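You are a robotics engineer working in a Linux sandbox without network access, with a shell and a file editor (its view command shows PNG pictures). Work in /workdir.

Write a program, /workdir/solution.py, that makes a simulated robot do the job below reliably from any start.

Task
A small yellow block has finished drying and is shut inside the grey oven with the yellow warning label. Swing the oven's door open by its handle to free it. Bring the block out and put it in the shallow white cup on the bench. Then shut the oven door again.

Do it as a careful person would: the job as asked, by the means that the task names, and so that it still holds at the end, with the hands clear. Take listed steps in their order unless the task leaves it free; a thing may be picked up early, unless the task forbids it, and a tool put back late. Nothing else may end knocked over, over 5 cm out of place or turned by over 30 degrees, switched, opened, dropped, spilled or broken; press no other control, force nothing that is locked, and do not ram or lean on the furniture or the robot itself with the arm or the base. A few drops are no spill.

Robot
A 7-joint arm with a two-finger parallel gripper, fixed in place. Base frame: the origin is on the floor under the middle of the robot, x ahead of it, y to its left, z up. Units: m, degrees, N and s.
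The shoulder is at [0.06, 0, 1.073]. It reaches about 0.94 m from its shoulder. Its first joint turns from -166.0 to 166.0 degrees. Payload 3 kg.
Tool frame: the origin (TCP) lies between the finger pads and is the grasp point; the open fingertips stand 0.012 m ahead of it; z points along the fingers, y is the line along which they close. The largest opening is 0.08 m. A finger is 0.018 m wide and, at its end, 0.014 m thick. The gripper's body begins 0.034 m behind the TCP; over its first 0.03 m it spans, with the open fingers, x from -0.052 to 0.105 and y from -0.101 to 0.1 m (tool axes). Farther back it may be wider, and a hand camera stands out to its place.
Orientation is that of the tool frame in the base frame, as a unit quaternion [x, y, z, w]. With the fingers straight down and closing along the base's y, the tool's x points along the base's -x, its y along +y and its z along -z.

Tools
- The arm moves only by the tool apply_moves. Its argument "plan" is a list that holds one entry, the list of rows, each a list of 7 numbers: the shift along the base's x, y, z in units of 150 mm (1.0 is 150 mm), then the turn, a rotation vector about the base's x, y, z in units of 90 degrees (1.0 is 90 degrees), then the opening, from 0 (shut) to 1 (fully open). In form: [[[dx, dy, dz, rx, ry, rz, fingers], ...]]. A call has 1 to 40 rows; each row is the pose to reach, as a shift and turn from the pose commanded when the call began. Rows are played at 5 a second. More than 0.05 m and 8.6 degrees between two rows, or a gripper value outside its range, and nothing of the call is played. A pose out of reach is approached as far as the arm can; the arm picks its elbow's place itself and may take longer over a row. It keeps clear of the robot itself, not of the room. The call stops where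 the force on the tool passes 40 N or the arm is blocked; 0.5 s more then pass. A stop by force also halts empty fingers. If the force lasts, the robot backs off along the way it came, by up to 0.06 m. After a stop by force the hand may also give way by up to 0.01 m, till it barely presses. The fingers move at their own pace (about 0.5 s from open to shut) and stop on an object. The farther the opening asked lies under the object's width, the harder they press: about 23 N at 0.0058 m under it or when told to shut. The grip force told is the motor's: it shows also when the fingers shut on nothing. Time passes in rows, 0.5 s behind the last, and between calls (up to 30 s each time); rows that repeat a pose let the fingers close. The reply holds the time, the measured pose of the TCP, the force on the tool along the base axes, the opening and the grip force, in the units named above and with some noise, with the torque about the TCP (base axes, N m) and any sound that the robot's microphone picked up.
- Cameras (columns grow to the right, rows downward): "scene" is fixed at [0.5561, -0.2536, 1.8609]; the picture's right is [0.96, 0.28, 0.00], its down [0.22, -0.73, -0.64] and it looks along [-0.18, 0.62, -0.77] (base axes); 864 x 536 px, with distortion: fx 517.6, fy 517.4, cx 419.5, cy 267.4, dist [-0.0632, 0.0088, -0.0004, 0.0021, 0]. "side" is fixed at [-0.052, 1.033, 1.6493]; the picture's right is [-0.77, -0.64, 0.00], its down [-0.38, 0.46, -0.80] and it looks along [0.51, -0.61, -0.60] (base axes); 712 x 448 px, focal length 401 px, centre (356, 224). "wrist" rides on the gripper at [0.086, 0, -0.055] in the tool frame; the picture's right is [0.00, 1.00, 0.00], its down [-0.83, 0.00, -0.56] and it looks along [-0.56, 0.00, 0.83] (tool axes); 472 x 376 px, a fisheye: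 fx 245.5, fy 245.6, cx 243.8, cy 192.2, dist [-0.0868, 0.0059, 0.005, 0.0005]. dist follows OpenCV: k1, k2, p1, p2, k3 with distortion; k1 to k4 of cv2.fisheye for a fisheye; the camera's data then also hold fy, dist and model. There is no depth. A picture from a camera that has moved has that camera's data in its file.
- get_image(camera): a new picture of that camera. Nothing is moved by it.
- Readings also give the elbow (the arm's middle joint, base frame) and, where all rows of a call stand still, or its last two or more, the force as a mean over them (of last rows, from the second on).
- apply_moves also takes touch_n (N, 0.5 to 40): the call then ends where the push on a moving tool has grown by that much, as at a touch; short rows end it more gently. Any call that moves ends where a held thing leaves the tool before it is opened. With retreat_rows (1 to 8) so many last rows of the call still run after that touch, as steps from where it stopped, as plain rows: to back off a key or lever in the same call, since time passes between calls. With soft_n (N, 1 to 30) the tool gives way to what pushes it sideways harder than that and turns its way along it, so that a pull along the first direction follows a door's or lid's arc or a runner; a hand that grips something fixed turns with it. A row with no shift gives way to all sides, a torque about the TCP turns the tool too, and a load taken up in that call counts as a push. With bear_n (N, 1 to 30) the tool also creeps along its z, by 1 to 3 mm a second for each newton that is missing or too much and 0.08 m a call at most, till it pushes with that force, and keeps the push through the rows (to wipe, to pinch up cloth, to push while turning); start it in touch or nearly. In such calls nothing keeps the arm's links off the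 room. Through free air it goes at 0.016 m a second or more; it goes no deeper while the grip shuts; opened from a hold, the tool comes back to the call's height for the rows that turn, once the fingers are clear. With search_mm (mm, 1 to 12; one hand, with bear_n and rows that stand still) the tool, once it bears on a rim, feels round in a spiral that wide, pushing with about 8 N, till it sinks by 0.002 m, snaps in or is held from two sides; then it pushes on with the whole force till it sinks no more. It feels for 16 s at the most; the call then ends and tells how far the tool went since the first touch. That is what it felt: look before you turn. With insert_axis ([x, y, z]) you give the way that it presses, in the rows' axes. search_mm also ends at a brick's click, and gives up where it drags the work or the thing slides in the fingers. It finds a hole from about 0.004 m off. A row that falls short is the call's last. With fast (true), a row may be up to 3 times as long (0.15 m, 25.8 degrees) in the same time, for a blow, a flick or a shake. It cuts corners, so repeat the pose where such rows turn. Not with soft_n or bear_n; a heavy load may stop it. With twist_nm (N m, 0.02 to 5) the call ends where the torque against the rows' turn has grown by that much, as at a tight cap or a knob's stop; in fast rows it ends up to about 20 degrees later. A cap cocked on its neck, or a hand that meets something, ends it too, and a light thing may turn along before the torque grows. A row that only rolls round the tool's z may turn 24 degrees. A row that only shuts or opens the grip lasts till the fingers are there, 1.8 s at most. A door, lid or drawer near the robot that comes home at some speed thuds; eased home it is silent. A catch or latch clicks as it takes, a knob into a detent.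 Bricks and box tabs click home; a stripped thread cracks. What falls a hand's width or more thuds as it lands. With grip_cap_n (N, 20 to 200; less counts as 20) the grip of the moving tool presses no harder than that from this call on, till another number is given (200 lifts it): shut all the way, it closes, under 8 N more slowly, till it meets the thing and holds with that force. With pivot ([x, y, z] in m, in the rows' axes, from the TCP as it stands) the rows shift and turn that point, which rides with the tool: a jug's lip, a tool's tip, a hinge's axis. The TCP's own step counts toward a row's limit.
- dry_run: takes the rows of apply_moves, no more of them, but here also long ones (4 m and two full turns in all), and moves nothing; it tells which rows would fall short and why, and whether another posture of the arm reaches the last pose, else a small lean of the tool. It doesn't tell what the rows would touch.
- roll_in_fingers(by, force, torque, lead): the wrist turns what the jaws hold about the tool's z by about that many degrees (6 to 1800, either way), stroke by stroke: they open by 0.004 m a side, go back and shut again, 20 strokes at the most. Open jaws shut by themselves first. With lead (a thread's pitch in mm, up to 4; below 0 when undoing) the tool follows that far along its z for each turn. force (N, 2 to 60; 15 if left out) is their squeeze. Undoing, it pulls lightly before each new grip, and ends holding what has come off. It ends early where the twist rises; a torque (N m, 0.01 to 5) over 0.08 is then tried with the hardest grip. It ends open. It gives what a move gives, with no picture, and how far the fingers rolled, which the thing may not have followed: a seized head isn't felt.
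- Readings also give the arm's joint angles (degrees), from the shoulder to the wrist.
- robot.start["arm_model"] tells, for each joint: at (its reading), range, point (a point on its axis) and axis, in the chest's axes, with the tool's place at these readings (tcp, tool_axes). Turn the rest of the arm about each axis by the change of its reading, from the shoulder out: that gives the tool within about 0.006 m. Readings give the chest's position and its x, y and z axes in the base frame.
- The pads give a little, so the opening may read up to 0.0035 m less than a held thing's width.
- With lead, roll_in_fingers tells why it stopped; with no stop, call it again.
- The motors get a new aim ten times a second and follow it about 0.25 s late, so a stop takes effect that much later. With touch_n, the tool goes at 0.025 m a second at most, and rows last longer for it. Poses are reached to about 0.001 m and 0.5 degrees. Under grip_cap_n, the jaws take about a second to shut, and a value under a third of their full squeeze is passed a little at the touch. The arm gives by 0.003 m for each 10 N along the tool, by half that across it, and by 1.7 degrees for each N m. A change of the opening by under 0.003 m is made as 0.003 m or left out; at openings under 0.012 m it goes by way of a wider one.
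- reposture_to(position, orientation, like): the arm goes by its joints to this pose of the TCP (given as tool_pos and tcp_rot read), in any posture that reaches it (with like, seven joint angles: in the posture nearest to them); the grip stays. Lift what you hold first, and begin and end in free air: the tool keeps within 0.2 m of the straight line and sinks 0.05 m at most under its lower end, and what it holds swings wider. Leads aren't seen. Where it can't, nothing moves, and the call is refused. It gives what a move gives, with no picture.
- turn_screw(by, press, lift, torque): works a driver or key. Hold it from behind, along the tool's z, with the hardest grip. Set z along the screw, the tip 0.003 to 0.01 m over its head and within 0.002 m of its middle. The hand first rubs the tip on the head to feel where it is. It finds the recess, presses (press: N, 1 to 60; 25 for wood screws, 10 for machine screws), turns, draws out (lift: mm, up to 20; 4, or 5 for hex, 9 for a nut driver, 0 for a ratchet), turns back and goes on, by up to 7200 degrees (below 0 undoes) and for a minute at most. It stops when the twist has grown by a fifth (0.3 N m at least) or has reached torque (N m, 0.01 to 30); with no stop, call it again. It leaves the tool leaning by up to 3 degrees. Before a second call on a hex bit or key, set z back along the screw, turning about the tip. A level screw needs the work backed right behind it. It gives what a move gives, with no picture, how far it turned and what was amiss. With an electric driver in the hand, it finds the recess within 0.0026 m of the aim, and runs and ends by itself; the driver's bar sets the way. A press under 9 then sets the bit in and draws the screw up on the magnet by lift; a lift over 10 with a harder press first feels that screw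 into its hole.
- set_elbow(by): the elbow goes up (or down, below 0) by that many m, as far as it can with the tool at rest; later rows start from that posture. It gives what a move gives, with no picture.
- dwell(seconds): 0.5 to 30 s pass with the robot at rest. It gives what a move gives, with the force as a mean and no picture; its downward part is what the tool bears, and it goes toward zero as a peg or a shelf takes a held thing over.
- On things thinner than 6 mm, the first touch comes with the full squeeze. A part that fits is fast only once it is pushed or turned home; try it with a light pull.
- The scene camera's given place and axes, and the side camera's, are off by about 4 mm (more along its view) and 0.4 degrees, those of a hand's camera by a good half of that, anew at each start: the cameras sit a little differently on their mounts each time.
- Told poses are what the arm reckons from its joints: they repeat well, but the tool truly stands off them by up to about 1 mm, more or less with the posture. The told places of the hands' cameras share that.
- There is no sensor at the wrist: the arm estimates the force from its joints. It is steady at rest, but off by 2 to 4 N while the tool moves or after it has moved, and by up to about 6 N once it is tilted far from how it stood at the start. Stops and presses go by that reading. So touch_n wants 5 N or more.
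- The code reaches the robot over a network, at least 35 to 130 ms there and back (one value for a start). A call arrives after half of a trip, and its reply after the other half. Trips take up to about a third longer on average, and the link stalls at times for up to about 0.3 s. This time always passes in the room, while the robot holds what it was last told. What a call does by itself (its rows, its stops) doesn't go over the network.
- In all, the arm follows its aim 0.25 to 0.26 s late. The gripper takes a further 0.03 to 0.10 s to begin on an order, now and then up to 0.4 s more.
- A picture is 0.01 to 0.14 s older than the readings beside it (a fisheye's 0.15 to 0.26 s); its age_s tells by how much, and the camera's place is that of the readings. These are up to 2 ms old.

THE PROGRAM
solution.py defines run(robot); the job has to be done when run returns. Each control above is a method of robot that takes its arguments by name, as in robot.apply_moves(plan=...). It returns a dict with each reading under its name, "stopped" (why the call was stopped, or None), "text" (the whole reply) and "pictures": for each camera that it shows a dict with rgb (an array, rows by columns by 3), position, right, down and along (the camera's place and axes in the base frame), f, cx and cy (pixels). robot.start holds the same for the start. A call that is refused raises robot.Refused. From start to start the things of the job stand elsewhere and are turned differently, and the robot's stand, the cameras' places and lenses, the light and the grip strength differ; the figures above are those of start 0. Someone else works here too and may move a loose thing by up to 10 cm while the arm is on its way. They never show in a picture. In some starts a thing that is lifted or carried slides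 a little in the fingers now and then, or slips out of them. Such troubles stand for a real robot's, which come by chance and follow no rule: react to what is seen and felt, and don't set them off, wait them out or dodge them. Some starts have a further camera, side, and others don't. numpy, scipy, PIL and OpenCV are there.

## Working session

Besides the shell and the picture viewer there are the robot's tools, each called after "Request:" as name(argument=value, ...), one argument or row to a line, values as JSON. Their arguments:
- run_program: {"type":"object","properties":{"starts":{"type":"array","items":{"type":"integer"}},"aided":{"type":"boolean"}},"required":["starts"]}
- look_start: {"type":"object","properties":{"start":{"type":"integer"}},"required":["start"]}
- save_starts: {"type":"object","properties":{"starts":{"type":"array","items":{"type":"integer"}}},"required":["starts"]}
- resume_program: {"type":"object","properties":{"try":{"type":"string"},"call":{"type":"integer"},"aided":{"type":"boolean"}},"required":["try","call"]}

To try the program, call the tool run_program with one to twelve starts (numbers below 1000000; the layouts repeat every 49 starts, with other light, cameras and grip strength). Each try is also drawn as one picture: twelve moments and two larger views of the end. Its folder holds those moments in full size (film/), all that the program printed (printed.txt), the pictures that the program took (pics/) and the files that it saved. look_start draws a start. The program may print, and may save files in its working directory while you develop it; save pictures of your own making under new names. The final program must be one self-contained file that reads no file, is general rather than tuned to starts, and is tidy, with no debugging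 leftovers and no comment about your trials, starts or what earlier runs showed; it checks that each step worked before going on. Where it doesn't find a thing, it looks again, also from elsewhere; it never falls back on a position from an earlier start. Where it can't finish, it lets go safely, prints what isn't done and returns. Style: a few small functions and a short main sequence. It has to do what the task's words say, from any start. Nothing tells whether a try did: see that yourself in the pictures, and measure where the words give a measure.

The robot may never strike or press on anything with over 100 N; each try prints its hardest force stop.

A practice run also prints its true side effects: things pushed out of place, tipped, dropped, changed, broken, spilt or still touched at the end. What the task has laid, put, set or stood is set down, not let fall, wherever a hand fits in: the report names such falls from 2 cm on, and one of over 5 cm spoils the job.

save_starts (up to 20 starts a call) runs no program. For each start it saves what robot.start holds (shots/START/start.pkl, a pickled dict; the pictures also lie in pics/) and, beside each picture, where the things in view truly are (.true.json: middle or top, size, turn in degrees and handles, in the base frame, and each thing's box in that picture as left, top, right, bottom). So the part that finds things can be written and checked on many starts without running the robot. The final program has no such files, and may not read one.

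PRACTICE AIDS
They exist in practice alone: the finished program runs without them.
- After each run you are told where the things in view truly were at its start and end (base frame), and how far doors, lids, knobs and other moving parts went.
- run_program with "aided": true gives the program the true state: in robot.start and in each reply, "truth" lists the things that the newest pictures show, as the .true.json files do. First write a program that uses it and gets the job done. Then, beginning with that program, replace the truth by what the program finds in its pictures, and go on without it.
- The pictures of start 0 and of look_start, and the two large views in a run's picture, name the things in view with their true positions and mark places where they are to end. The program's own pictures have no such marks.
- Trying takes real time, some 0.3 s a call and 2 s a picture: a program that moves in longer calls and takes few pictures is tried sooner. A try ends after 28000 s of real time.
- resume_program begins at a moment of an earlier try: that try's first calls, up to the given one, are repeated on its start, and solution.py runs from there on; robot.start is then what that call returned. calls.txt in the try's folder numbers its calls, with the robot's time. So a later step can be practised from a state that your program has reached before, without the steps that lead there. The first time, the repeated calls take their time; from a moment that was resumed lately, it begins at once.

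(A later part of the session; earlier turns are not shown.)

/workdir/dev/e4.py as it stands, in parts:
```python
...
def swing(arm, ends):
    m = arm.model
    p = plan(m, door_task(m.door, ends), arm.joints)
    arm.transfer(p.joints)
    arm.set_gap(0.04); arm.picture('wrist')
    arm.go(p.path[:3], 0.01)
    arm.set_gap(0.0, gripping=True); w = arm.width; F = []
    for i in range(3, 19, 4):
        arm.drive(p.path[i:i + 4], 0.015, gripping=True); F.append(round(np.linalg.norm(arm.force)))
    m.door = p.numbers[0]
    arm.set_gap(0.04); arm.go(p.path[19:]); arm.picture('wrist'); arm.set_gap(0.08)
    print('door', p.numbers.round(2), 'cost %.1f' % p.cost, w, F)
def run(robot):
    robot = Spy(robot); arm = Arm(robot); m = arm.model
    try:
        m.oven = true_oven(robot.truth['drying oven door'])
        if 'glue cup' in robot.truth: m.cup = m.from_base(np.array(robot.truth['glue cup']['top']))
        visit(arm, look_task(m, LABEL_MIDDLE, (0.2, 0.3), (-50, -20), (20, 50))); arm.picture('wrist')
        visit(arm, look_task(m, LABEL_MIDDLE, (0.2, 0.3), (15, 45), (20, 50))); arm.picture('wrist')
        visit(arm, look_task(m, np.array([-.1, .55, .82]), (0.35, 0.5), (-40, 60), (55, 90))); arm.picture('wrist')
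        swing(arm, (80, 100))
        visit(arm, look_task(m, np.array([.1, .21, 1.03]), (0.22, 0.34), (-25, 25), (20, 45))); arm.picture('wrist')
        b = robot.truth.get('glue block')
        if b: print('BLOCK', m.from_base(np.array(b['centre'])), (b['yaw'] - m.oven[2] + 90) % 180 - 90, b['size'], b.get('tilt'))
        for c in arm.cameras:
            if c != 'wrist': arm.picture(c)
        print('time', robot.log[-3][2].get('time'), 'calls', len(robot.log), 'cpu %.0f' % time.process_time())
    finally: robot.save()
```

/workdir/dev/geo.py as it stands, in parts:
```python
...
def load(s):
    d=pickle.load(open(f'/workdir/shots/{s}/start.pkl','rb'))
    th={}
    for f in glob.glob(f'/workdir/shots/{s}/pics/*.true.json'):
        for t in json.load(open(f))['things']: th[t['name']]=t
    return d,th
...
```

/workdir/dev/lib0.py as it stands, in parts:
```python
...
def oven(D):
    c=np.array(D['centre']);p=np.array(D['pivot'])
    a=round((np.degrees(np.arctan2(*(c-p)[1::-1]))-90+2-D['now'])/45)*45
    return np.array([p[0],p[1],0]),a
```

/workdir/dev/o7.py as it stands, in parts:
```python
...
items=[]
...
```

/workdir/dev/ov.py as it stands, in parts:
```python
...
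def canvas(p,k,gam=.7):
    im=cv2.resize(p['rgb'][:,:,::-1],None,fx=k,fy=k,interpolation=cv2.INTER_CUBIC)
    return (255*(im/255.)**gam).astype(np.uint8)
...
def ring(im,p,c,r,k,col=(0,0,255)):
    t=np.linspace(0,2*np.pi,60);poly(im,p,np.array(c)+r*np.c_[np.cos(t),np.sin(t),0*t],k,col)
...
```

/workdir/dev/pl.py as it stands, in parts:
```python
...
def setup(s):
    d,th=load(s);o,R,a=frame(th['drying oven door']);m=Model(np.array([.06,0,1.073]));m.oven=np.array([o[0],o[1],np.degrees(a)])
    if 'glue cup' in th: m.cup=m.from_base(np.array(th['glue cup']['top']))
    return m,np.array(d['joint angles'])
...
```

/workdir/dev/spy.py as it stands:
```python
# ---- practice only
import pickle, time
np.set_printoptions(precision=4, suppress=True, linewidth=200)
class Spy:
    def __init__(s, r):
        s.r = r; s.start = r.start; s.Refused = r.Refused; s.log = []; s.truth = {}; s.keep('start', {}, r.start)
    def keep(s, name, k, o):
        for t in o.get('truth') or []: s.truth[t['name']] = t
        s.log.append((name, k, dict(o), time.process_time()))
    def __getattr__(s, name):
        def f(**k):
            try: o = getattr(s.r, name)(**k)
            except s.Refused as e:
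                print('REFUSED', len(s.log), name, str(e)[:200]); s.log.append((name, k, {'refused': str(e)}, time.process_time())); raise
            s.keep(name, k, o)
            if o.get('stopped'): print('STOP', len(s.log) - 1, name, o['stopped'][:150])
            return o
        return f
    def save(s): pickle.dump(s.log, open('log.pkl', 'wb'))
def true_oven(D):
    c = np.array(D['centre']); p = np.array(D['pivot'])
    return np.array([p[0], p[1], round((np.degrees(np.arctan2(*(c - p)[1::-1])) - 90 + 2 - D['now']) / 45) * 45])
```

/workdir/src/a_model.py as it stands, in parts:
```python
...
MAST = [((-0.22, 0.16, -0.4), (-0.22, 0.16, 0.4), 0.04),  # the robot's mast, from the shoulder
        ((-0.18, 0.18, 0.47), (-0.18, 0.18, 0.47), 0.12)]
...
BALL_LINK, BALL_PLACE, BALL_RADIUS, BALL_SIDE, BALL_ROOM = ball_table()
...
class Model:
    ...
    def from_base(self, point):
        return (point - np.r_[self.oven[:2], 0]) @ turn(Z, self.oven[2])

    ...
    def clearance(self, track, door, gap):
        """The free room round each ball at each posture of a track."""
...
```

View /workdir/dev/t.png

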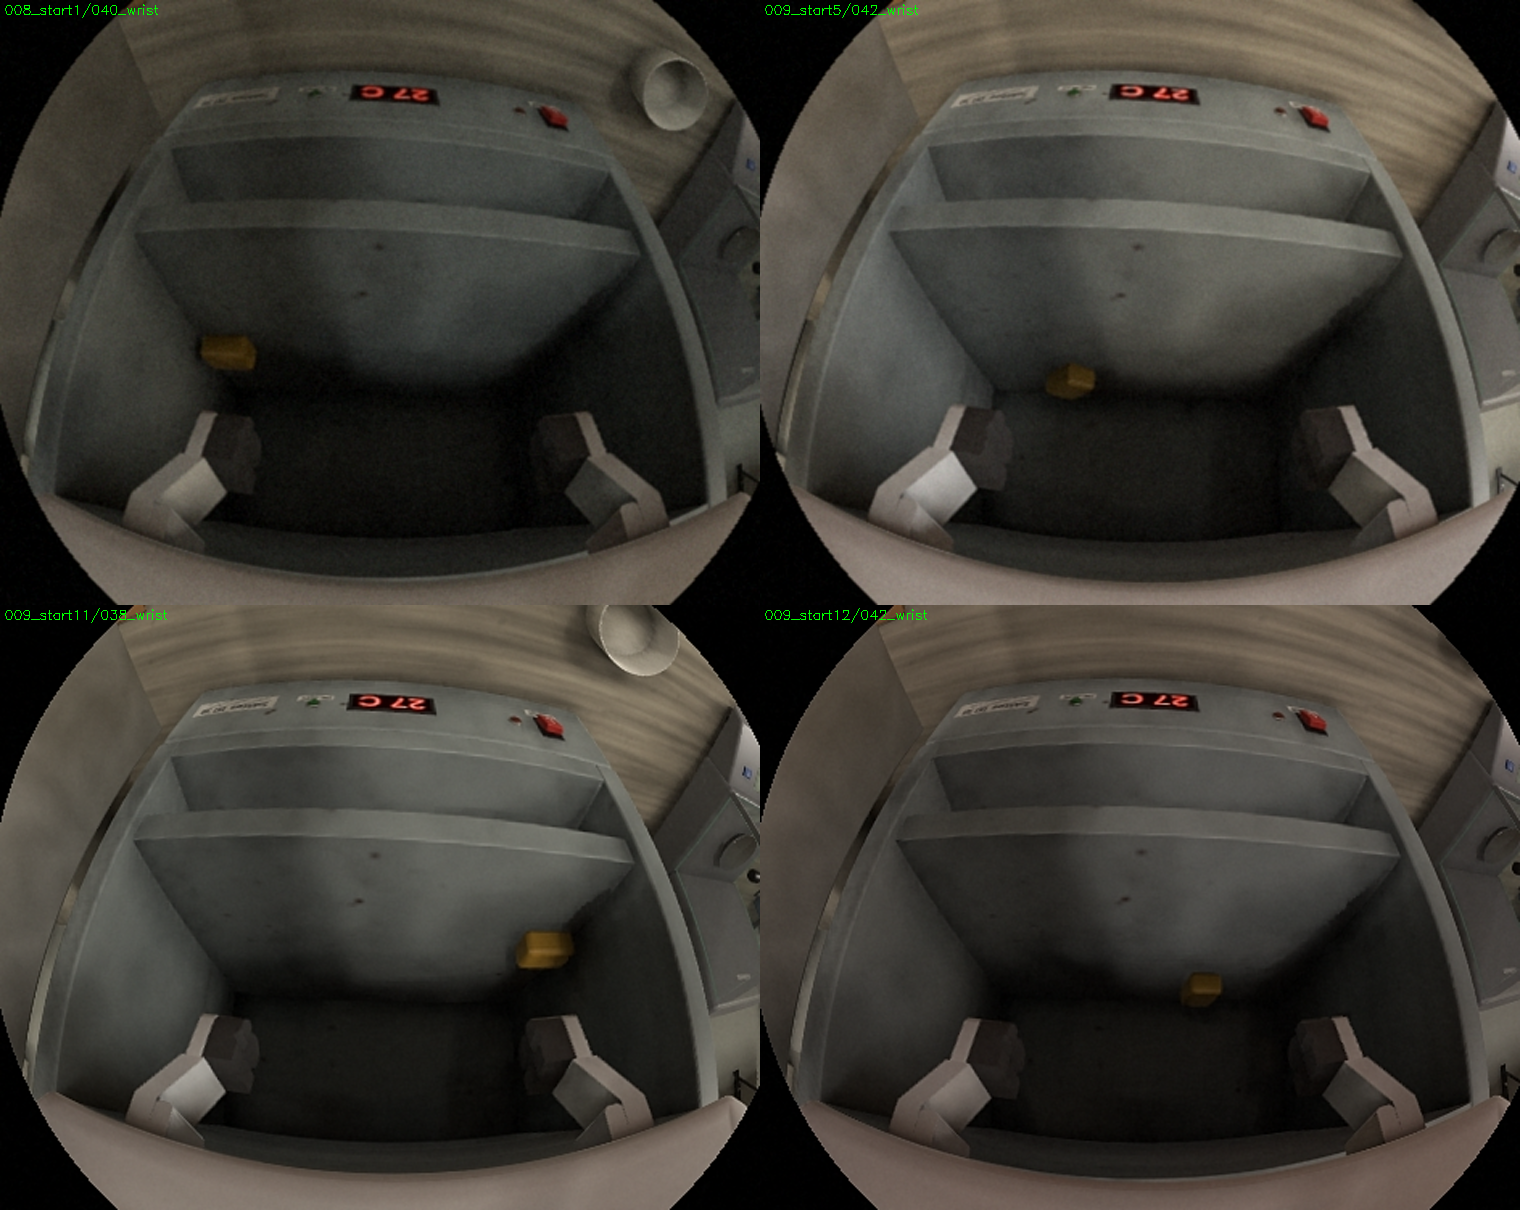

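View /workdir/runs/009_start5/film.png

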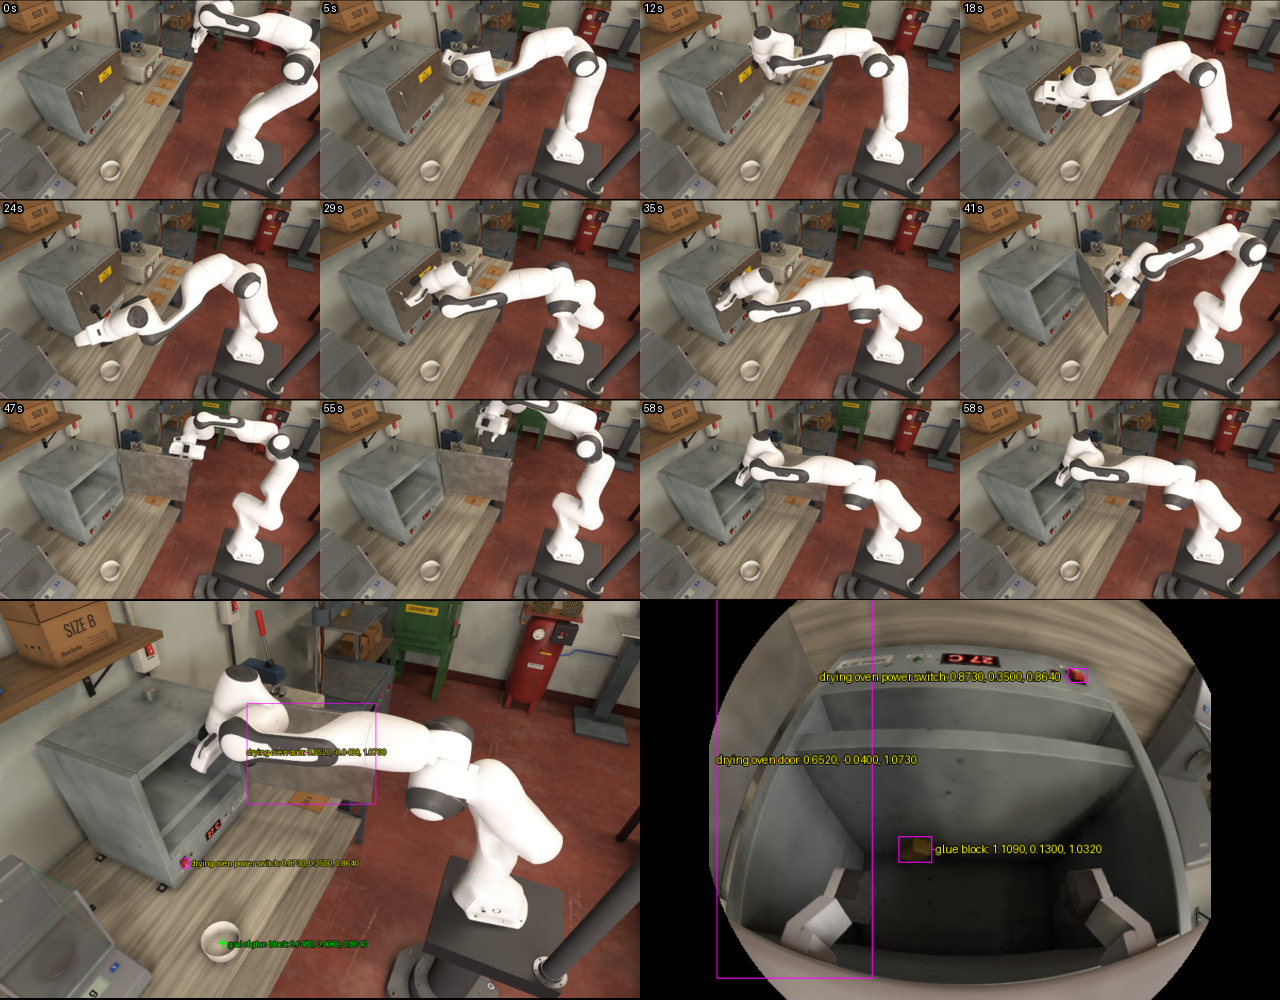

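```bash
cd /workdir; cat > dev/r1.py <<'EOF'
import pickle,numpy as np,glob
np.set_printoptions(precision=3,suppress=True,linewidth=180)
L=pickle.load(open('/workdir/runs/009_start6/log.pkl','rb'))
print(L[0][2]['joint angles'],L[0][2]['tool_pos'],L[0][2]['tcp_rot'],L[0][2]['arm_model']['range']);print(L[1][1])
print(L[0][2]['text'])
e=[]
for f in glob.glob('/workdir/runs/00[89]*/log.pkl'):
    for n,k,o,t in pickle.load(open(f,'rb')):
        if n=='reposture_to' and 'refused' not in o: e.append([np.abs(np.array(k['like'])-o['joint angles']).max(),1000*np.linalg.norm(np.array(k['position'])-o['tool_pos'])])
print(len(e),np.percentile(e,[50,90,99,100],axis=0))
EOF
python3 dev/r1.py
```

```text
[36.5, -54.2, 51.0, 112.3, 40.7, 104.5, 84.3] [-0.1706, 0.3643, 1.2496] [-0.001, 1.0, 0.0, 0.0] [[-164.0, 164.0], [-99.0, 99.0], [-164.0, 164.0], [6.0, 174.0], [-164.0, 164.0], [-33.0, 179.0], [-209.0, 119.0]]
{'position': [-0.3054884640905844, 0.2832191836126046, 1.3044117075168622], 'orientation': [-0.28040021138497445, 0.9508195074693654, -0.02452915721648599, 0.12929155470186], 'like': [33.874577041250575, -59.447041908960834, 56.42611605860872, 87.02008179279059, 38.529094716201485, 122.20154861116508, 66.05357014925748]}
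time: 0.0
tool_pos: [-0.1706, 0.3643, 1.2496]
tcp_rot: [-0.001, 1.0, 0.0, 0.0]
ft_force: [0.0, 0.0, 0.0]
moment: [0.0, 0.0, 0.0]
gripper_width: 0.08
grasp_force: 0.0
joint angles: [36.5, -54.2, 51.0, 112.3, 40.7, 104.5, 84.3]
elbow: [-0.16, -0.0829, 1.2999]
chest position: [0.0, 0.0, 1.073]
chest axes: [[1.0, 0.0002, 0.0], [-0.0002, 1.0, 0.0], [0.0, 0.0, 1.0]]
225 [[ 1.662  0.562]
 [ 4.138  1.035]
 [16.802  1.363]
 [21.128  1.646]]
```

```bash
cd /workdir; cat dev/o7.py; cat > dev/o8.py <<'EOF'
from pl import *
from ov import *
ims=[]
for s in (6,5):
    d,th=load(s);m,q=setup(s)
    c=m.clearance(q[None],0.,.08)[0];print(s,q,[(BALL_LINK[i],round(float(c[i]),3)) for i in np.argsort(c)[:4]])
    for cam in ('scene','side'):
        p=d['pictures'][cam];p={k:(np.array(v) if isinstance(v,list) else v) for k,v in p.items()};k=800/p['rgb'].shape[1];im=canvas(p,k)
        for lo,hi,r in MAST:
            for t in np.linspace(0,1,5): ring(im,p,m.shoulder+np.array(lo)*(1-t)+np.array(hi)*t,r,k)
        ims.append(cv2.resize(im,(800,500)))
cv2.imwrite('t.png',np.vstack([np.hstack(ims[:2]),np.hstack(ims[2:])]))
EOF
cd dev; python3 o8.py
```

```text
from ov import *
from pl import *
L=pickle.load(open('../runs/007_start50/log.pkl','rb'));L0=pickle.load(open('../runs/005_start0/log.pkl','rb'))
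items=[]
for LL,want in ((L,[1,3]),(L0,[1,5])):
    n=0
    for tag,o in LL:
        if 'tcp_rot' in o:last=o
        if tag in('pic scene','pic side'):
            if n in want or (LL is L and n==2): items.append((last,list(o['pictures'].values())[0]))
            n+=1
ims=[]
for o,p in items[1:5]:
    m=Model(np.array([.06,0,1.073]));k=900/p['rgb'].shape[1];im=canvas(p,k,1)
    B=m.balls(np.array(o['joint angles']),o['gripper_width']).T
    for c,r in zip(B,BALL_RADIUS):
        v=c-p['position'];v/=np.linalg.norm(v);a=np.cross(v,[0,0,1]);a/=np.linalg.norm(a);b=np.cross(v,a);t=np.linspace(0,6.3,24)[:,None]
        poly(im,p,c+r*(a*np.cos(t)+b*np.sin(t)),k,(255,80,0))
    ims.append(im[:558])
cv2.imwrite('t.png',np.vstack([np.hstack(ims[:2]),np.hstack(ims[2:4])]))
6 [ 36.5 -54.2  51.  112.3  40.7 104.5  84.3] [(np.int64(5), -0.028), (np.int64(4), -0.005), (np.int64(4), -0.0), (np.int64(5), 0.008)]
5 [-17.7 -27.1  -2.7 116.   -1.2  91.  -20. ] [(np.int64(0), 0.051), (np.int64(2), 0.053), (np.int64(2), 0.073), (np.int64(3), 0.073)]
```

View /workdir/dev/t.png

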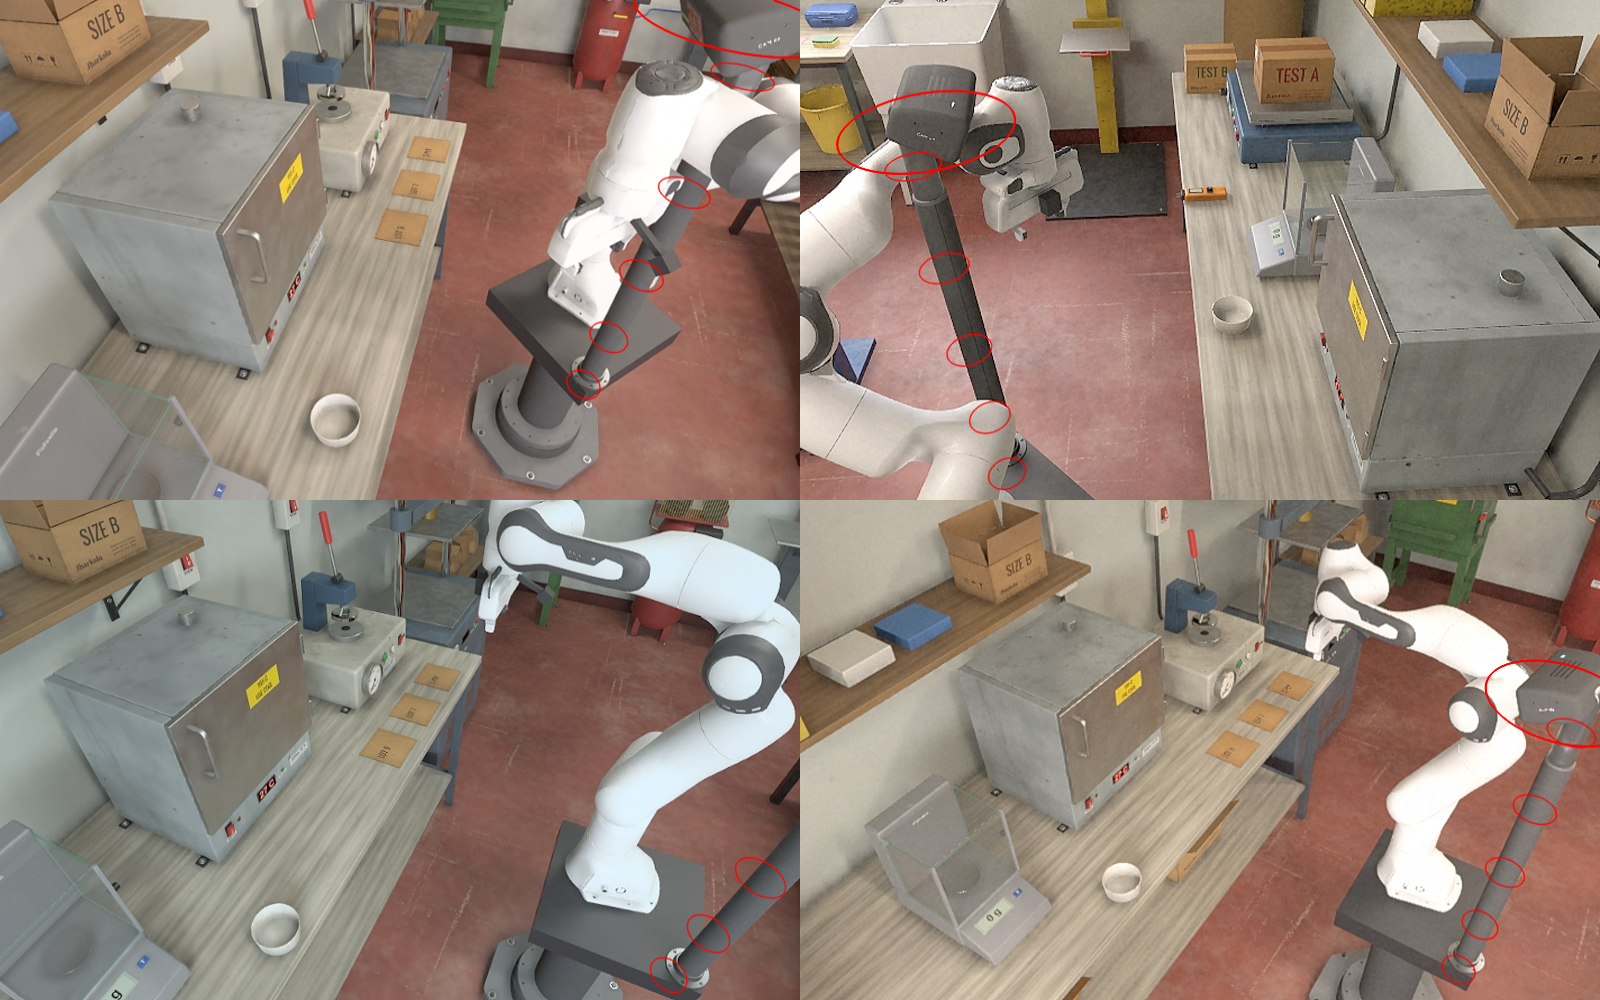

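```bash
cd /workdir/dev; cat > r2.py <<'EOF'
from pl import *
for s in range(60):
    d,th=load(s);m,q=setup(s)
    c=m.clearance(q[None],0.,.08)[0]
    if c.min()<.045: print(s,q,d['tool_pos'],m.oven[2],[(int(BALL_LINK[i]),round(float(c[i]),3)) for i in np.argsort(c)[:2]])
EOF
python3 r2.py; cd ..; python3 - <<'EOF'
s=open('dev/e4.py').read()
s=s.replace("; w = arm.width; F = []","; w = arm.width; F = []").replace("    print('door', p.numbers.round(2), 'cost %.1f' % p.cost, w, F)\n","")
s=s.replace("        print('time', robot.log[-3][2].get('time'), 'calls', len(robot.log), 'cpu %.0f' % time.process_time())\n","")
s=s.replace("    finally: robot.save()","    except (Trouble, robot.Refused) as e: print(e)\n    finally: robot.save()")
s=s.replace("        if b: print('BLOCK', m.from_base(np.array(b['centre'])), (b['yaw'] - m.oven[2] + 90) % 180 - 90, b['size'], b.get('tilt'))\n","")
open('dev/e4.py','w').write(s)
EOF
cat src/a_model.py src/b_plan.py src/d_arm.py dev/spy.py dev/e4.py > solution.py
```

```text
0 [ 73.9 -12.4   6.4  95.6   1.4  96.7  80.3] [0.1299, 0.4677, 1.3195] 45.0 [(4, 0.006), (4, 0.007)]
6 [ 36.5 -54.2  51.  112.3  40.7 104.5  84.3] [-0.1706, 0.3643, 1.2496] 45.0 [(5, -0.028), (4, -0.005)]
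8 [ -4.8 -34.5  -5.  117.9  -2.9  96.6  -9.2] [0.4014, -0.0756, 1.2985] 0.0 [(2, 0.041), (0, 0.051)]
11 [ 67.4 -11.8   2.8  89.3   0.6 102.4  70.3] [0.2113, 0.4363, 1.3553] 0.0 [(4, 0.041), (4, 0.042)]
16 [ 77.6 -13.8   2.3 100.4   0.5  93.4  79.7] [0.1398, 0.4643, 1.2979] 45.0 [(4, 0.014), (4, 0.016)]
17 [ 45.5 -35.7   6.4 118.5   3.7  97.   51. ] [0.255, 0.2828, 1.2991] 0.0 [(4, 0.03), (4, 0.038)]
19 [  4.9 -34.2   6.6 115.1   3.8  98.9  11.1] [0.3948, 0.0918, 1.3143] 0.0 [(2, 0.041), (3, 0.048)]
20 [110.2  -6.5 -11.2  82.9  -1.3 103.3  98.7] [-0.0061, 0.4854, 1.3585] 90.0 [(4, -0.051), (4, -0.041)]
21 [  0.2 -34.9   3.3 110.5   1.9 104.3   3.3] [0.3853, 0.0325, 1.3476] 45.0 [(2, 0.039), (3, 0.046)]
24 [  0.8 -31.8   2.5 111.3   1.3 100.4   3.2] [0.4135, 0.0287, 1.3287] 0.0 [(2, 0.041), (0, 0.051)]
26 [ -4.9 -35.   -6.4 116.7  -3.6  98.  -10.7] [0.3936, -0.089, 1.3075] 0.0 [(2, 0.041), (0, 0.051)]
28 [84.9  0.9  2.  80.4  0.  98.7 86.8] [0.0896, 0.5418, 1.3201] 45.0 [(4, 0.02), (3, 0.022)]
34 [ 57.4 -30.8   4.8 117.8   2.5  92.8  61.7] [0.2243, 0.3402, 1.2808] 90.0 [(4, 0.027), (4, 0.035)]
35 [ 74.2 -26.5   2.3 113.5   1.   93.   76.3] [0.1476, 0.3902, 1.2881] 90.0 [(4, 0.0), (4, 0.001)]
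51 [  1.6 -40.4   4.4 124.2   2.9  96.1   5.3] [0.3763, 0.049, 1.2831] 0.0 [(2, 0.029), (3, 0.044)]
55 [113.   -8.8   4.  102.2   0.6  86.5 116.9] [-0.1749, 0.4526, 1.2504] 45.0 [(4, -0.085), (4, -0.075)]
56 [ 77.1 -10.6   2.6  89.1   0.5 101.4  79.8] [0.1396, 0.4645, 1.349] 45.0 [(4, 0.01), (4, 0.013)]
59 [ -1.2 -34.3  -5.1 110.1  -3.  104.   -6.1] [0.3874, -0.0566, 1.3462] 0.0 [(2, 0.044), (0, 0.051)]
```

Request:
run_program(
  starts=[16,17,18,19,20,21,22,23,24,25,26,27],
  aided=true,
)

```text
start 16: the program ran to its end; ended at 56 s after 35 calls; force stops 0; side effects: none; picture: runs/010_start16/film.png
truly, at the start (base frame, m): drying oven door middle [0.436, 0.722, 1.073], turned to 0.0 degrees (shut 0.0, open 110.0); glue cup top [0.216, 0.785, 0.804], turned -32.0 degrees
truly, at the end (base frame, m): drying oven door middle [0.454, 0.397, 1.073], turned to 99.8 degrees (shut 0.0, open 110.0); glue block middle [0.383, 0.84, 1.032], turned -114.0 degrees; glue cup top [0.216, 0.785, 0.804], turned -32.0 degrees; drying oven power switch middle [0.334, 0.829, 0.864], turned to -12.0 degrees (shut -12.0, open 12.0); glue cup middle [0.216, 0.785, 0.823], turned -32.0 degrees
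truly, parts that move: drying oven door turns from 0 (shut) to 110 (open) degrees: 0 at the start, 0 to 99.8 on the way, 99.8 at the end; small made-up carton front flap turns from 0 (shut) to 150 (open) degrees: 100 at the start, 100 to 100 on the way, 100 at the end; drying oven power switch turns from -12 (shut) to 12 (open) degrees: -12 at the start, -12 to -12 on the way, -12 at the end; sample balance side door slides from 0 (shut) to 108 (open) mm: 0 at the start, 0 to 0 on the way, 0 at the end; sample balance tare button slides from 0 (shut) to 2 (open) mm: -0 at the start, -0 to -0 on the way, -0 at the end

start 17: the program ran to its end; ended at 59 s after 33 calls; force stops 0; side effects: none; picture: runs/010_start17/film.png
truly, at the start (base frame, m): drying oven door middle [0.769, 0.102, 1.073], turned to 0.0 degrees (shut 0.0, open 110.0); glue cup top [0.656, 0.279, 0.804], turned 67.0 degrees
truly, at the end (base frame, m): drying oven door middle [0.552, -0.14, 1.073], turned to 99.9 degrees (shut 0.0, open 110.0); glue block middle [0.854, -0.041, 1.032], turned 155.0 degrees; glue cup top [0.656, 0.279, 0.804], turned 67.0 degrees; drying oven power switch middle [0.773, 0.25, 0.864], turned to -12.0 degrees (shut -12.0, open 12.0); glue cup middle [0.656, 0.279, 0.823], turned 67.0 degrees
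truly, parts that move: drying oven door turns from 0 (shut) to 110 (open) degrees: 0 at the start, 0 to 99.9 on the way, 99.9 at the end; small made-up carton front flap turns from 0 (shut) to 150 (open) degrees: 100 at the start, 100 to 100 on the way, 100 at the end; drying oven power switch turns from -12 (shut) to 12 (open) degrees: -12 at the start, -12 to -12 on the way, -12 at the end; sample balance side door slides from 0 (shut) to 108 (open) mm: 0 at the start, 0 to 0 on the way, 0 at the end; sample balance tare button slides from 0 (shut) to 2 (open) mm: -0 at the start, -0 to -0 on the way, -0 at the end

start 18: the program ran to its end; ended at 56 s after 33 calls; force stops 0; side effects: none; picture: runs/010_start18/film.png
truly, at the start (base frame, m): drying oven door middle [0.769, 0.102, 1.073], turned to 0.0 degrees (shut 0.0, open 110.0); glue cup top [0.591, 0.666, 0.804], turned -108.0 degrees
truly, at the end (base frame, m): drying oven door middle [0.552, -0.141, 1.073], turned to 100.1 degrees (shut 0.0, open 110.0); glue block middle [0.91, 0.238, 1.032], turned -152.0 degrees; glue cup top [0.591, 0.666, 0.804], turned -108.0 degrees; drying oven power switch middle [0.773, 0.25, 0.864], turned to -12.0 degrees (shut -12.0, open 12.0)
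truly, parts that move: drying oven door turns from 0 (shut) to 110 (open) degrees: 0 at the start, 0 to 100.1 on the way, 100.1 at the end; small made-up carton front flap turns from 0 (shut) to 150 (open) degrees: 100 at the start, 100 to 100 on the way, 100 at the end; drying oven power switch turns from -12 (shut) to 12 (open) degrees: -12 at the start, -12 to -12 on the way, -12 at the end; sample balance side door slides from 0 (shut) to 108 (open) mm: 0 at the start, 0 to 0 on the way, 0 at the end; sample balance tare button slides from 0 (shut) to 2 (open) mm: -0 at the start, -0 to -0 on the way, -0 at the end

start 19: the program ran to its end; ended at 57 s after 34 calls; force stops 0; side effects: none; picture: runs/010_start19/film.png
truly, at the start (base frame, m): drying oven door middle [0.869, 0.152, 1.073], turned to 0.0 degrees (shut 0.0, open 110.0); glue cup top [0.734, 0.408, 0.804], turned -107.0 degrees
truly, at the end (base frame, m): drying oven door middle [0.652, -0.09, 1.073], turned to 99.8 degrees (shut 0.0, open 110.0); glue block middle [1.116, 0.098, 1.032], turned 164.0 degrees; glue cup top [0.734, 0.408, 0.804], turned -107.0 degrees; drying oven power switch middle [0.873, 0.3, 0.864], turned to -12.0 degrees (shut -12.0, open 12.0); glue cup middle [0.734, 0.408, 0.823], turned -107.0 degrees
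truly, parts that move: drying oven door turns from 0 (shut) to 110 (open) degrees: 0 at the start, 0 to 99.8 on the way, 99.8 at the end; small made-up carton front flap turns from 0 (shut) to 150 (open) degrees: 100 at the start, 100 to 100 on the way, 100 at the end; drying oven power switch turns from -12 (shut) to 12 (open) degrees: -12 at the start, -12 to -12 on the way, -12 at the end; sample balance side door slides from 0 (shut) to 108 (open) mm: 0 at the start, 0 to 0 on the way, 0 at the end; sample balance tare button slides from 0 (shut) to 2 (open) mm: -0 at the start, -0 to -0 on the way, -0 at the end

start 20: the program ran to its end; ended at 64 s after 38 calls; force stops 0; side effects: none; picture: runs/010_start20/film.png
truly, at the start (base frame, m): drying oven door middle [0.248, 0.718, 1.073], turned to 0.0 degrees (shut 0.0, open 110.0); glue cup top [0.049, 0.604, 0.804], turned 148.0 degrees
truly, at the end (base frame, m): drying oven door middle [0.429, 0.502, 1.073], turned to 83.3 degrees (shut 0.0, open 110.0); glue block middle [0.355, 0.859, 1.032], turned 148.0 degrees; glue cup top [0.049, 0.604, 0.804], turned 148.0 degrees; drying oven power switch middle [0.1, 0.723, 0.864], turned to -12.0 degrees (shut -12.0, open 12.0); glue cup middle [0.049, 0.604, 0.823], turned 148.0 degrees
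truly, parts that move: drying oven door turns from 0 (shut) to 110 (open) degrees: 0 at the start, 0 to 83.3 on the way, 83.3 at the end; small made-up carton front flap turns from 0 (shut) to 150 (open) degrees: 100 at the start, 100 to 100 on the way, 100 at the end; drying oven power switch turns from -12 (shut) to 12 (open) degrees: -12 at the start, -12 to -12 on the way, -12 at the end; sample balance side door slides from 0 (shut) to 108 (open) mm: 0 at the start, 0 to 0 on the way, 0 at the end; sample balance tare button slides from 0 (shut) to 2 (open) mm: -0 at the start, -0 to -0 on the way, -0 at the end

start 21: the program ran to its end; ended at 56 s after 34 calls; force stops 0; side effects: none; picture: runs/010_start21/film.png
truly, at the start (base frame, m): drying oven door middle [0.613, 0.262, 1.073], turned to 0.0 degrees (shut 0.0, open 110.0); glue cup top [0.218, 0.41, 0.804], turned -115.0 degrees
truly, at the end (base frame, m): drying oven door middle [0.602, -0.036, 1.073], turned to 89.3 degrees (shut 0.0, open 110.0); glue block middle [0.698, 0.306, 1.032], turned -106.0 degrees; glue cup top [0.218, 0.41, 0.804], turned -115.0 degrees; drying oven power switch middle [0.511, 0.37, 0.864], turned to -12.0 degrees (shut -12.0, open 12.0)
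truly, parts that move: drying oven door turns from 0 (shut) to 110 (open) degrees: 0 at the start, 0 to 89.3 on the way, 89.3 at the end; small made-up carton front flap turns from 0 (shut) to 150 (open) degrees: 100 at the start, 100 to 100 on the way, 100 at the end; drying oven power switch turns from -12 (shut) to 12 (open) degrees: -12 at the start, -12 to -12 on the way, -12 at the end; sample balance side door slides from 0 (shut) to 108 (open) mm: 0 at the start, 0 to 0 on the way, 0 at the end; sample balance tare button slides from 0 (shut) to 2 (open) mm: -0 at the start, -0 to -0 on the way, -0 at the end

start 22: the program ran to its end; ended at 59 s after 35 calls; force stops 0; side effects: none; picture: runs/010_start22/film.png
truly, at the start (base frame, m): drying oven door middle [0.819, 0.152, 1.073], turned to 0.0 degrees (shut 0.0, open 110.0); glue cup top [0.62, 0.547, 0.804], turned 94.0 degrees
truly, at the end (base frame, m): drying oven door middle [0.602, -0.09, 1.073], turned to 100.0 degrees (shut 0.0, open 110.0); glue block middle [0.86, 0.232, 1.032], turned 15.0 degrees; glue cup top [0.62, 0.547, 0.804], turned 94.0 degrees; drying oven power switch middle [0.823, 0.3, 0.864], turned to -12.0 degrees (shut -12.0, open 12.0)
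truly, parts that move: drying oven door turns from 0 (shut) to 110 (open) degrees: 0 at the start, 0 to 100 on the way, 100 at the end; small made-up carton front flap turns from 0 (shut) to 150 (open) degrees: 100 at the start, 100 to 100 on the way, 100 at the end; drying oven power switch turns from -12 (shut) to 12 (open) degrees: -12 at the start, -12 to -12 on the way, -12 at the end; sample balance side door slides from 0 (shut) to 108 (open) mm: 0 at the start, 0 to 0 on the way, 0 at the end; sample balance tare button slides from 0 (shut) to 2 (open) mm: -0 at the start, -0 to -0 on the way, -0 at the end

start 23: the program ran to its end; ended at 61 s after 36 calls; force stops 0; side effects: none; picture: runs/010_start23/film.png
truly, at the start (base frame, m): drying oven door middle [0.769, 0.202, 1.073], turned to 0.0 degrees (shut 0.0, open 110.0); glue cup top [0.533, 0.663, 0.804], turned -172.0 degrees
truly, at the end (base frame, m): drying oven door middle [0.552, -0.04, 1.073], turned to 99.9 degrees (shut 0.0, open 110.0); glue block middle [0.841, 0.27, 1.032], turned -121.0 degrees; glue cup top [0.533, 0.663, 0.804], turned -172.0 degrees; drying oven power switch middle [0.773, 0.35, 0.864], turned to -12.0 degrees (shut -12.0, open 12.0)
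truly, parts that move: drying oven door turns from 0 (shut) to 110 (open) degrees: 0 at the start, 0 to 99.9 on the way, 99.9 at the end; small made-up carton front flap turns from 0 (shut) to 150 (open) degrees: 100 at the start, 100 to 100 on the way, 100 at the end; drying oven power switch turns from -12 (shut) to 12 (open) degrees: -12 at the start, -12 to -12 on the way, -12 at the end; sample balance side door slides from 0 (shut) to 108 (open) mm: 0 at the start, 0 to 0 on the way, 0 at the end; sample balance tare button slides from 0 (shut) to 2 (open) mm: -0 at the start, -0 to -0 on the way, -0 at the end

start 24: the program ran to its end; ended at 57 s after 35 calls; force stops 0; side effects: none; picture: runs/010_start24/film.png
truly, at the start (base frame, m): drying oven door middle [0.819, 0.152, 1.073], turned to 0.0 degrees (shut 0.0, open 110.0); glue cup top [0.676, 0.412, 0.804], turned 95.0 degrees
truly, at the end (base frame, m): drying oven door middle [0.602, -0.091, 1.073], turned to 100.0 degrees (shut 0.0, open 110.0); glue block middle [0.98, 0.275, 1.032], turned -156.0 degrees; glue cup top [0.676, 0.412, 0.804], turned 95.0 degrees; drying oven power switch middle [0.823, 0.3, 0.864], turned to -12.0 degrees (shut -12.0, open 12.0); glue cup middle [0.676, 0.412, 0.823], turned 95.0 degrees
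truly, parts that move: drying oven door turns from 0 (shut) to 110 (open) degrees: 0 at the start, 0 to 100 on the way, 100 at the end; small made-up carton front flap turns from 0 (shut) to 150 (open) degrees: 100 at the start, 100 to 100 on the way, 100 at the end; drying oven power switch turns from -12 (shut) to 12 (open) degrees: -12 at the start, -12 to -12 on the way, -12 at the end; sample balance side door slides from 0 (shut) to 108 (open) mm: 0 at the start, 0 to 0 on the way, 0 at the end; sample balance tare button slides from 0 (shut) to 2 (open) mm: -0 at the start, -0 to -0 on the way, -0 at the end

start 25: the program ran to its end; ended at 59 s after 34 calls; force stops 0; side effects: none; picture: runs/010_start25/film.png
truly, at the start (base frame, m): drying oven door middle [0.869, 0.102, 1.073], turned to 0.0 degrees (shut 0.0, open 110.0); glue cup top [0.795, 0.286, 0.804], turned 83.0 degrees
truly, at the end (base frame, m): drying oven door middle [0.652, -0.14, 1.073], turned to 99.9 degrees (shut 0.0, open 110.0); glue block middle [1.108, 0.225, 1.032], turned -170.0 degrees; glue cup top [0.795, 0.286, 0.804], turned 83.0 degrees; drying oven power switch middle [0.873, 0.25, 0.864], turned to -12.0 degrees (shut -12.0, open 12.0); glue cup middle [0.795, 0.286, 0.823], turned 83.0 degrees
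truly, parts that move: drying oven door turns from 0 (shut) to 110 (open) degrees: 0 at the start, 0 to 99.9 on the way, 99.9 at the end; small made-up carton front flap turns from 0 (shut) to 150 (open) degrees: 100 at the start, 100 to 100 on the way, 100 at the end; drying oven power switch turns from -12 (shut) to 12 (open) degrees: -12 at the start, -12 to -12 on the way, -12 at the end; sample balance side door slides from 0 (shut) to 108 (open) mm: 0 at the start, 0 to 0 on the way, 0 at the end; sample balance tare button slides from 0 (shut) to 2 (open) mm: -0 at the start, -0 to -0 on the way, -0 at the end

start 26: the program ran to its end; ended at 56 s after 33 calls; force stops 0; side effects: none; picture: runs/010_start26/film.png
truly, at the start (base frame, m): drying oven door middle [0.819, 0.102, 1.073], turned to 0.0 degrees (shut 0.0, open 110.0); glue cup top [0.631, 0.682, 0.804], turned -128.0 degrees
truly, at the end (base frame, m): drying oven door middle [0.602, -0.14, 1.073], turned to 100.0 degrees (shut 0.0, open 110.0); glue block middle [0.961, 0.114, 1.032], turned -157.0 degrees; glue cup top [0.631, 0.682, 0.804], turned -128.0 degrees; drying oven power switch middle [0.823, 0.25, 0.864], turned to -12.0 degrees (shut -12.0, open 12.0)
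truly, parts that move: drying oven door turns from 0 (shut) to 110 (open) degrees: 0 at the start, 0 to 100 on the way, 100 at the end; small made-up carton front flap turns from 0 (shut) to 150 (open) degrees: 100 at the start, 100 to 100 on the way, 100 at the end; drying oven power switch turns from -12 (shut) to 12 (open) degrees: -12 at the start, -12 to -12 on the way, -12 at the end; sample balance side door slides from 0 (shut) to 108 (open) mm: 0 at the start, 0 to 0 on the way, 0 at the end; sample balance tare button slides from 0 (shut) to 2 (open) mm: -0 at the start, -0 to -0 on the way, -0 at the end

start 27: the program ran to its end; ended at 57 s after 33 calls; force stops 0; side effects: none; picture: runs/010_start27/film.png
truly, at the start (base frame, m): drying oven door middle [0.769, 0.102, 1.073], turned to 0.0 degrees (shut 0.0, open 110.0); glue cup top [0.625, 0.443, 0.804], turned -44.0 degrees
truly, at the end (base frame, m): drying oven door middle [0.552, -0.14, 1.073], turned to 99.9 degrees (shut 0.0, open 110.0); glue block middle [0.995, 0.001, 1.032], turned -75.0 degrees; glue cup top [0.625, 0.443, 0.804], turned -44.0 degrees; drying oven power switch middle [0.773, 0.25, 0.864], turned to -12.0 degrees (shut -12.0, open 12.0)
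truly, parts that move: drying oven door turns from 0 (shut) to 110 (open) degrees: 0 at the start, 0 to 99.9 on the way, 99.9 at the end; small made-up carton front flap turns from 0 (shut) to 150 (open) degrees: 100 at the start, 100 to 100 on the way, 100 at the end; drying oven power switch turns from -12 (shut) to 12 (open) degrees: -12 at the start, -12 to -12 on the way, -12 at the end; sample balance side door slides from 0 (shut) to 108 (open) mm: 0 at the start, 0 to 0 on the way, 0 at the end; sample balance tare button slides from 0 (shut) to 2 (open) mm: -0 at the start, -0 to -0 on the way, -0 at the end
```

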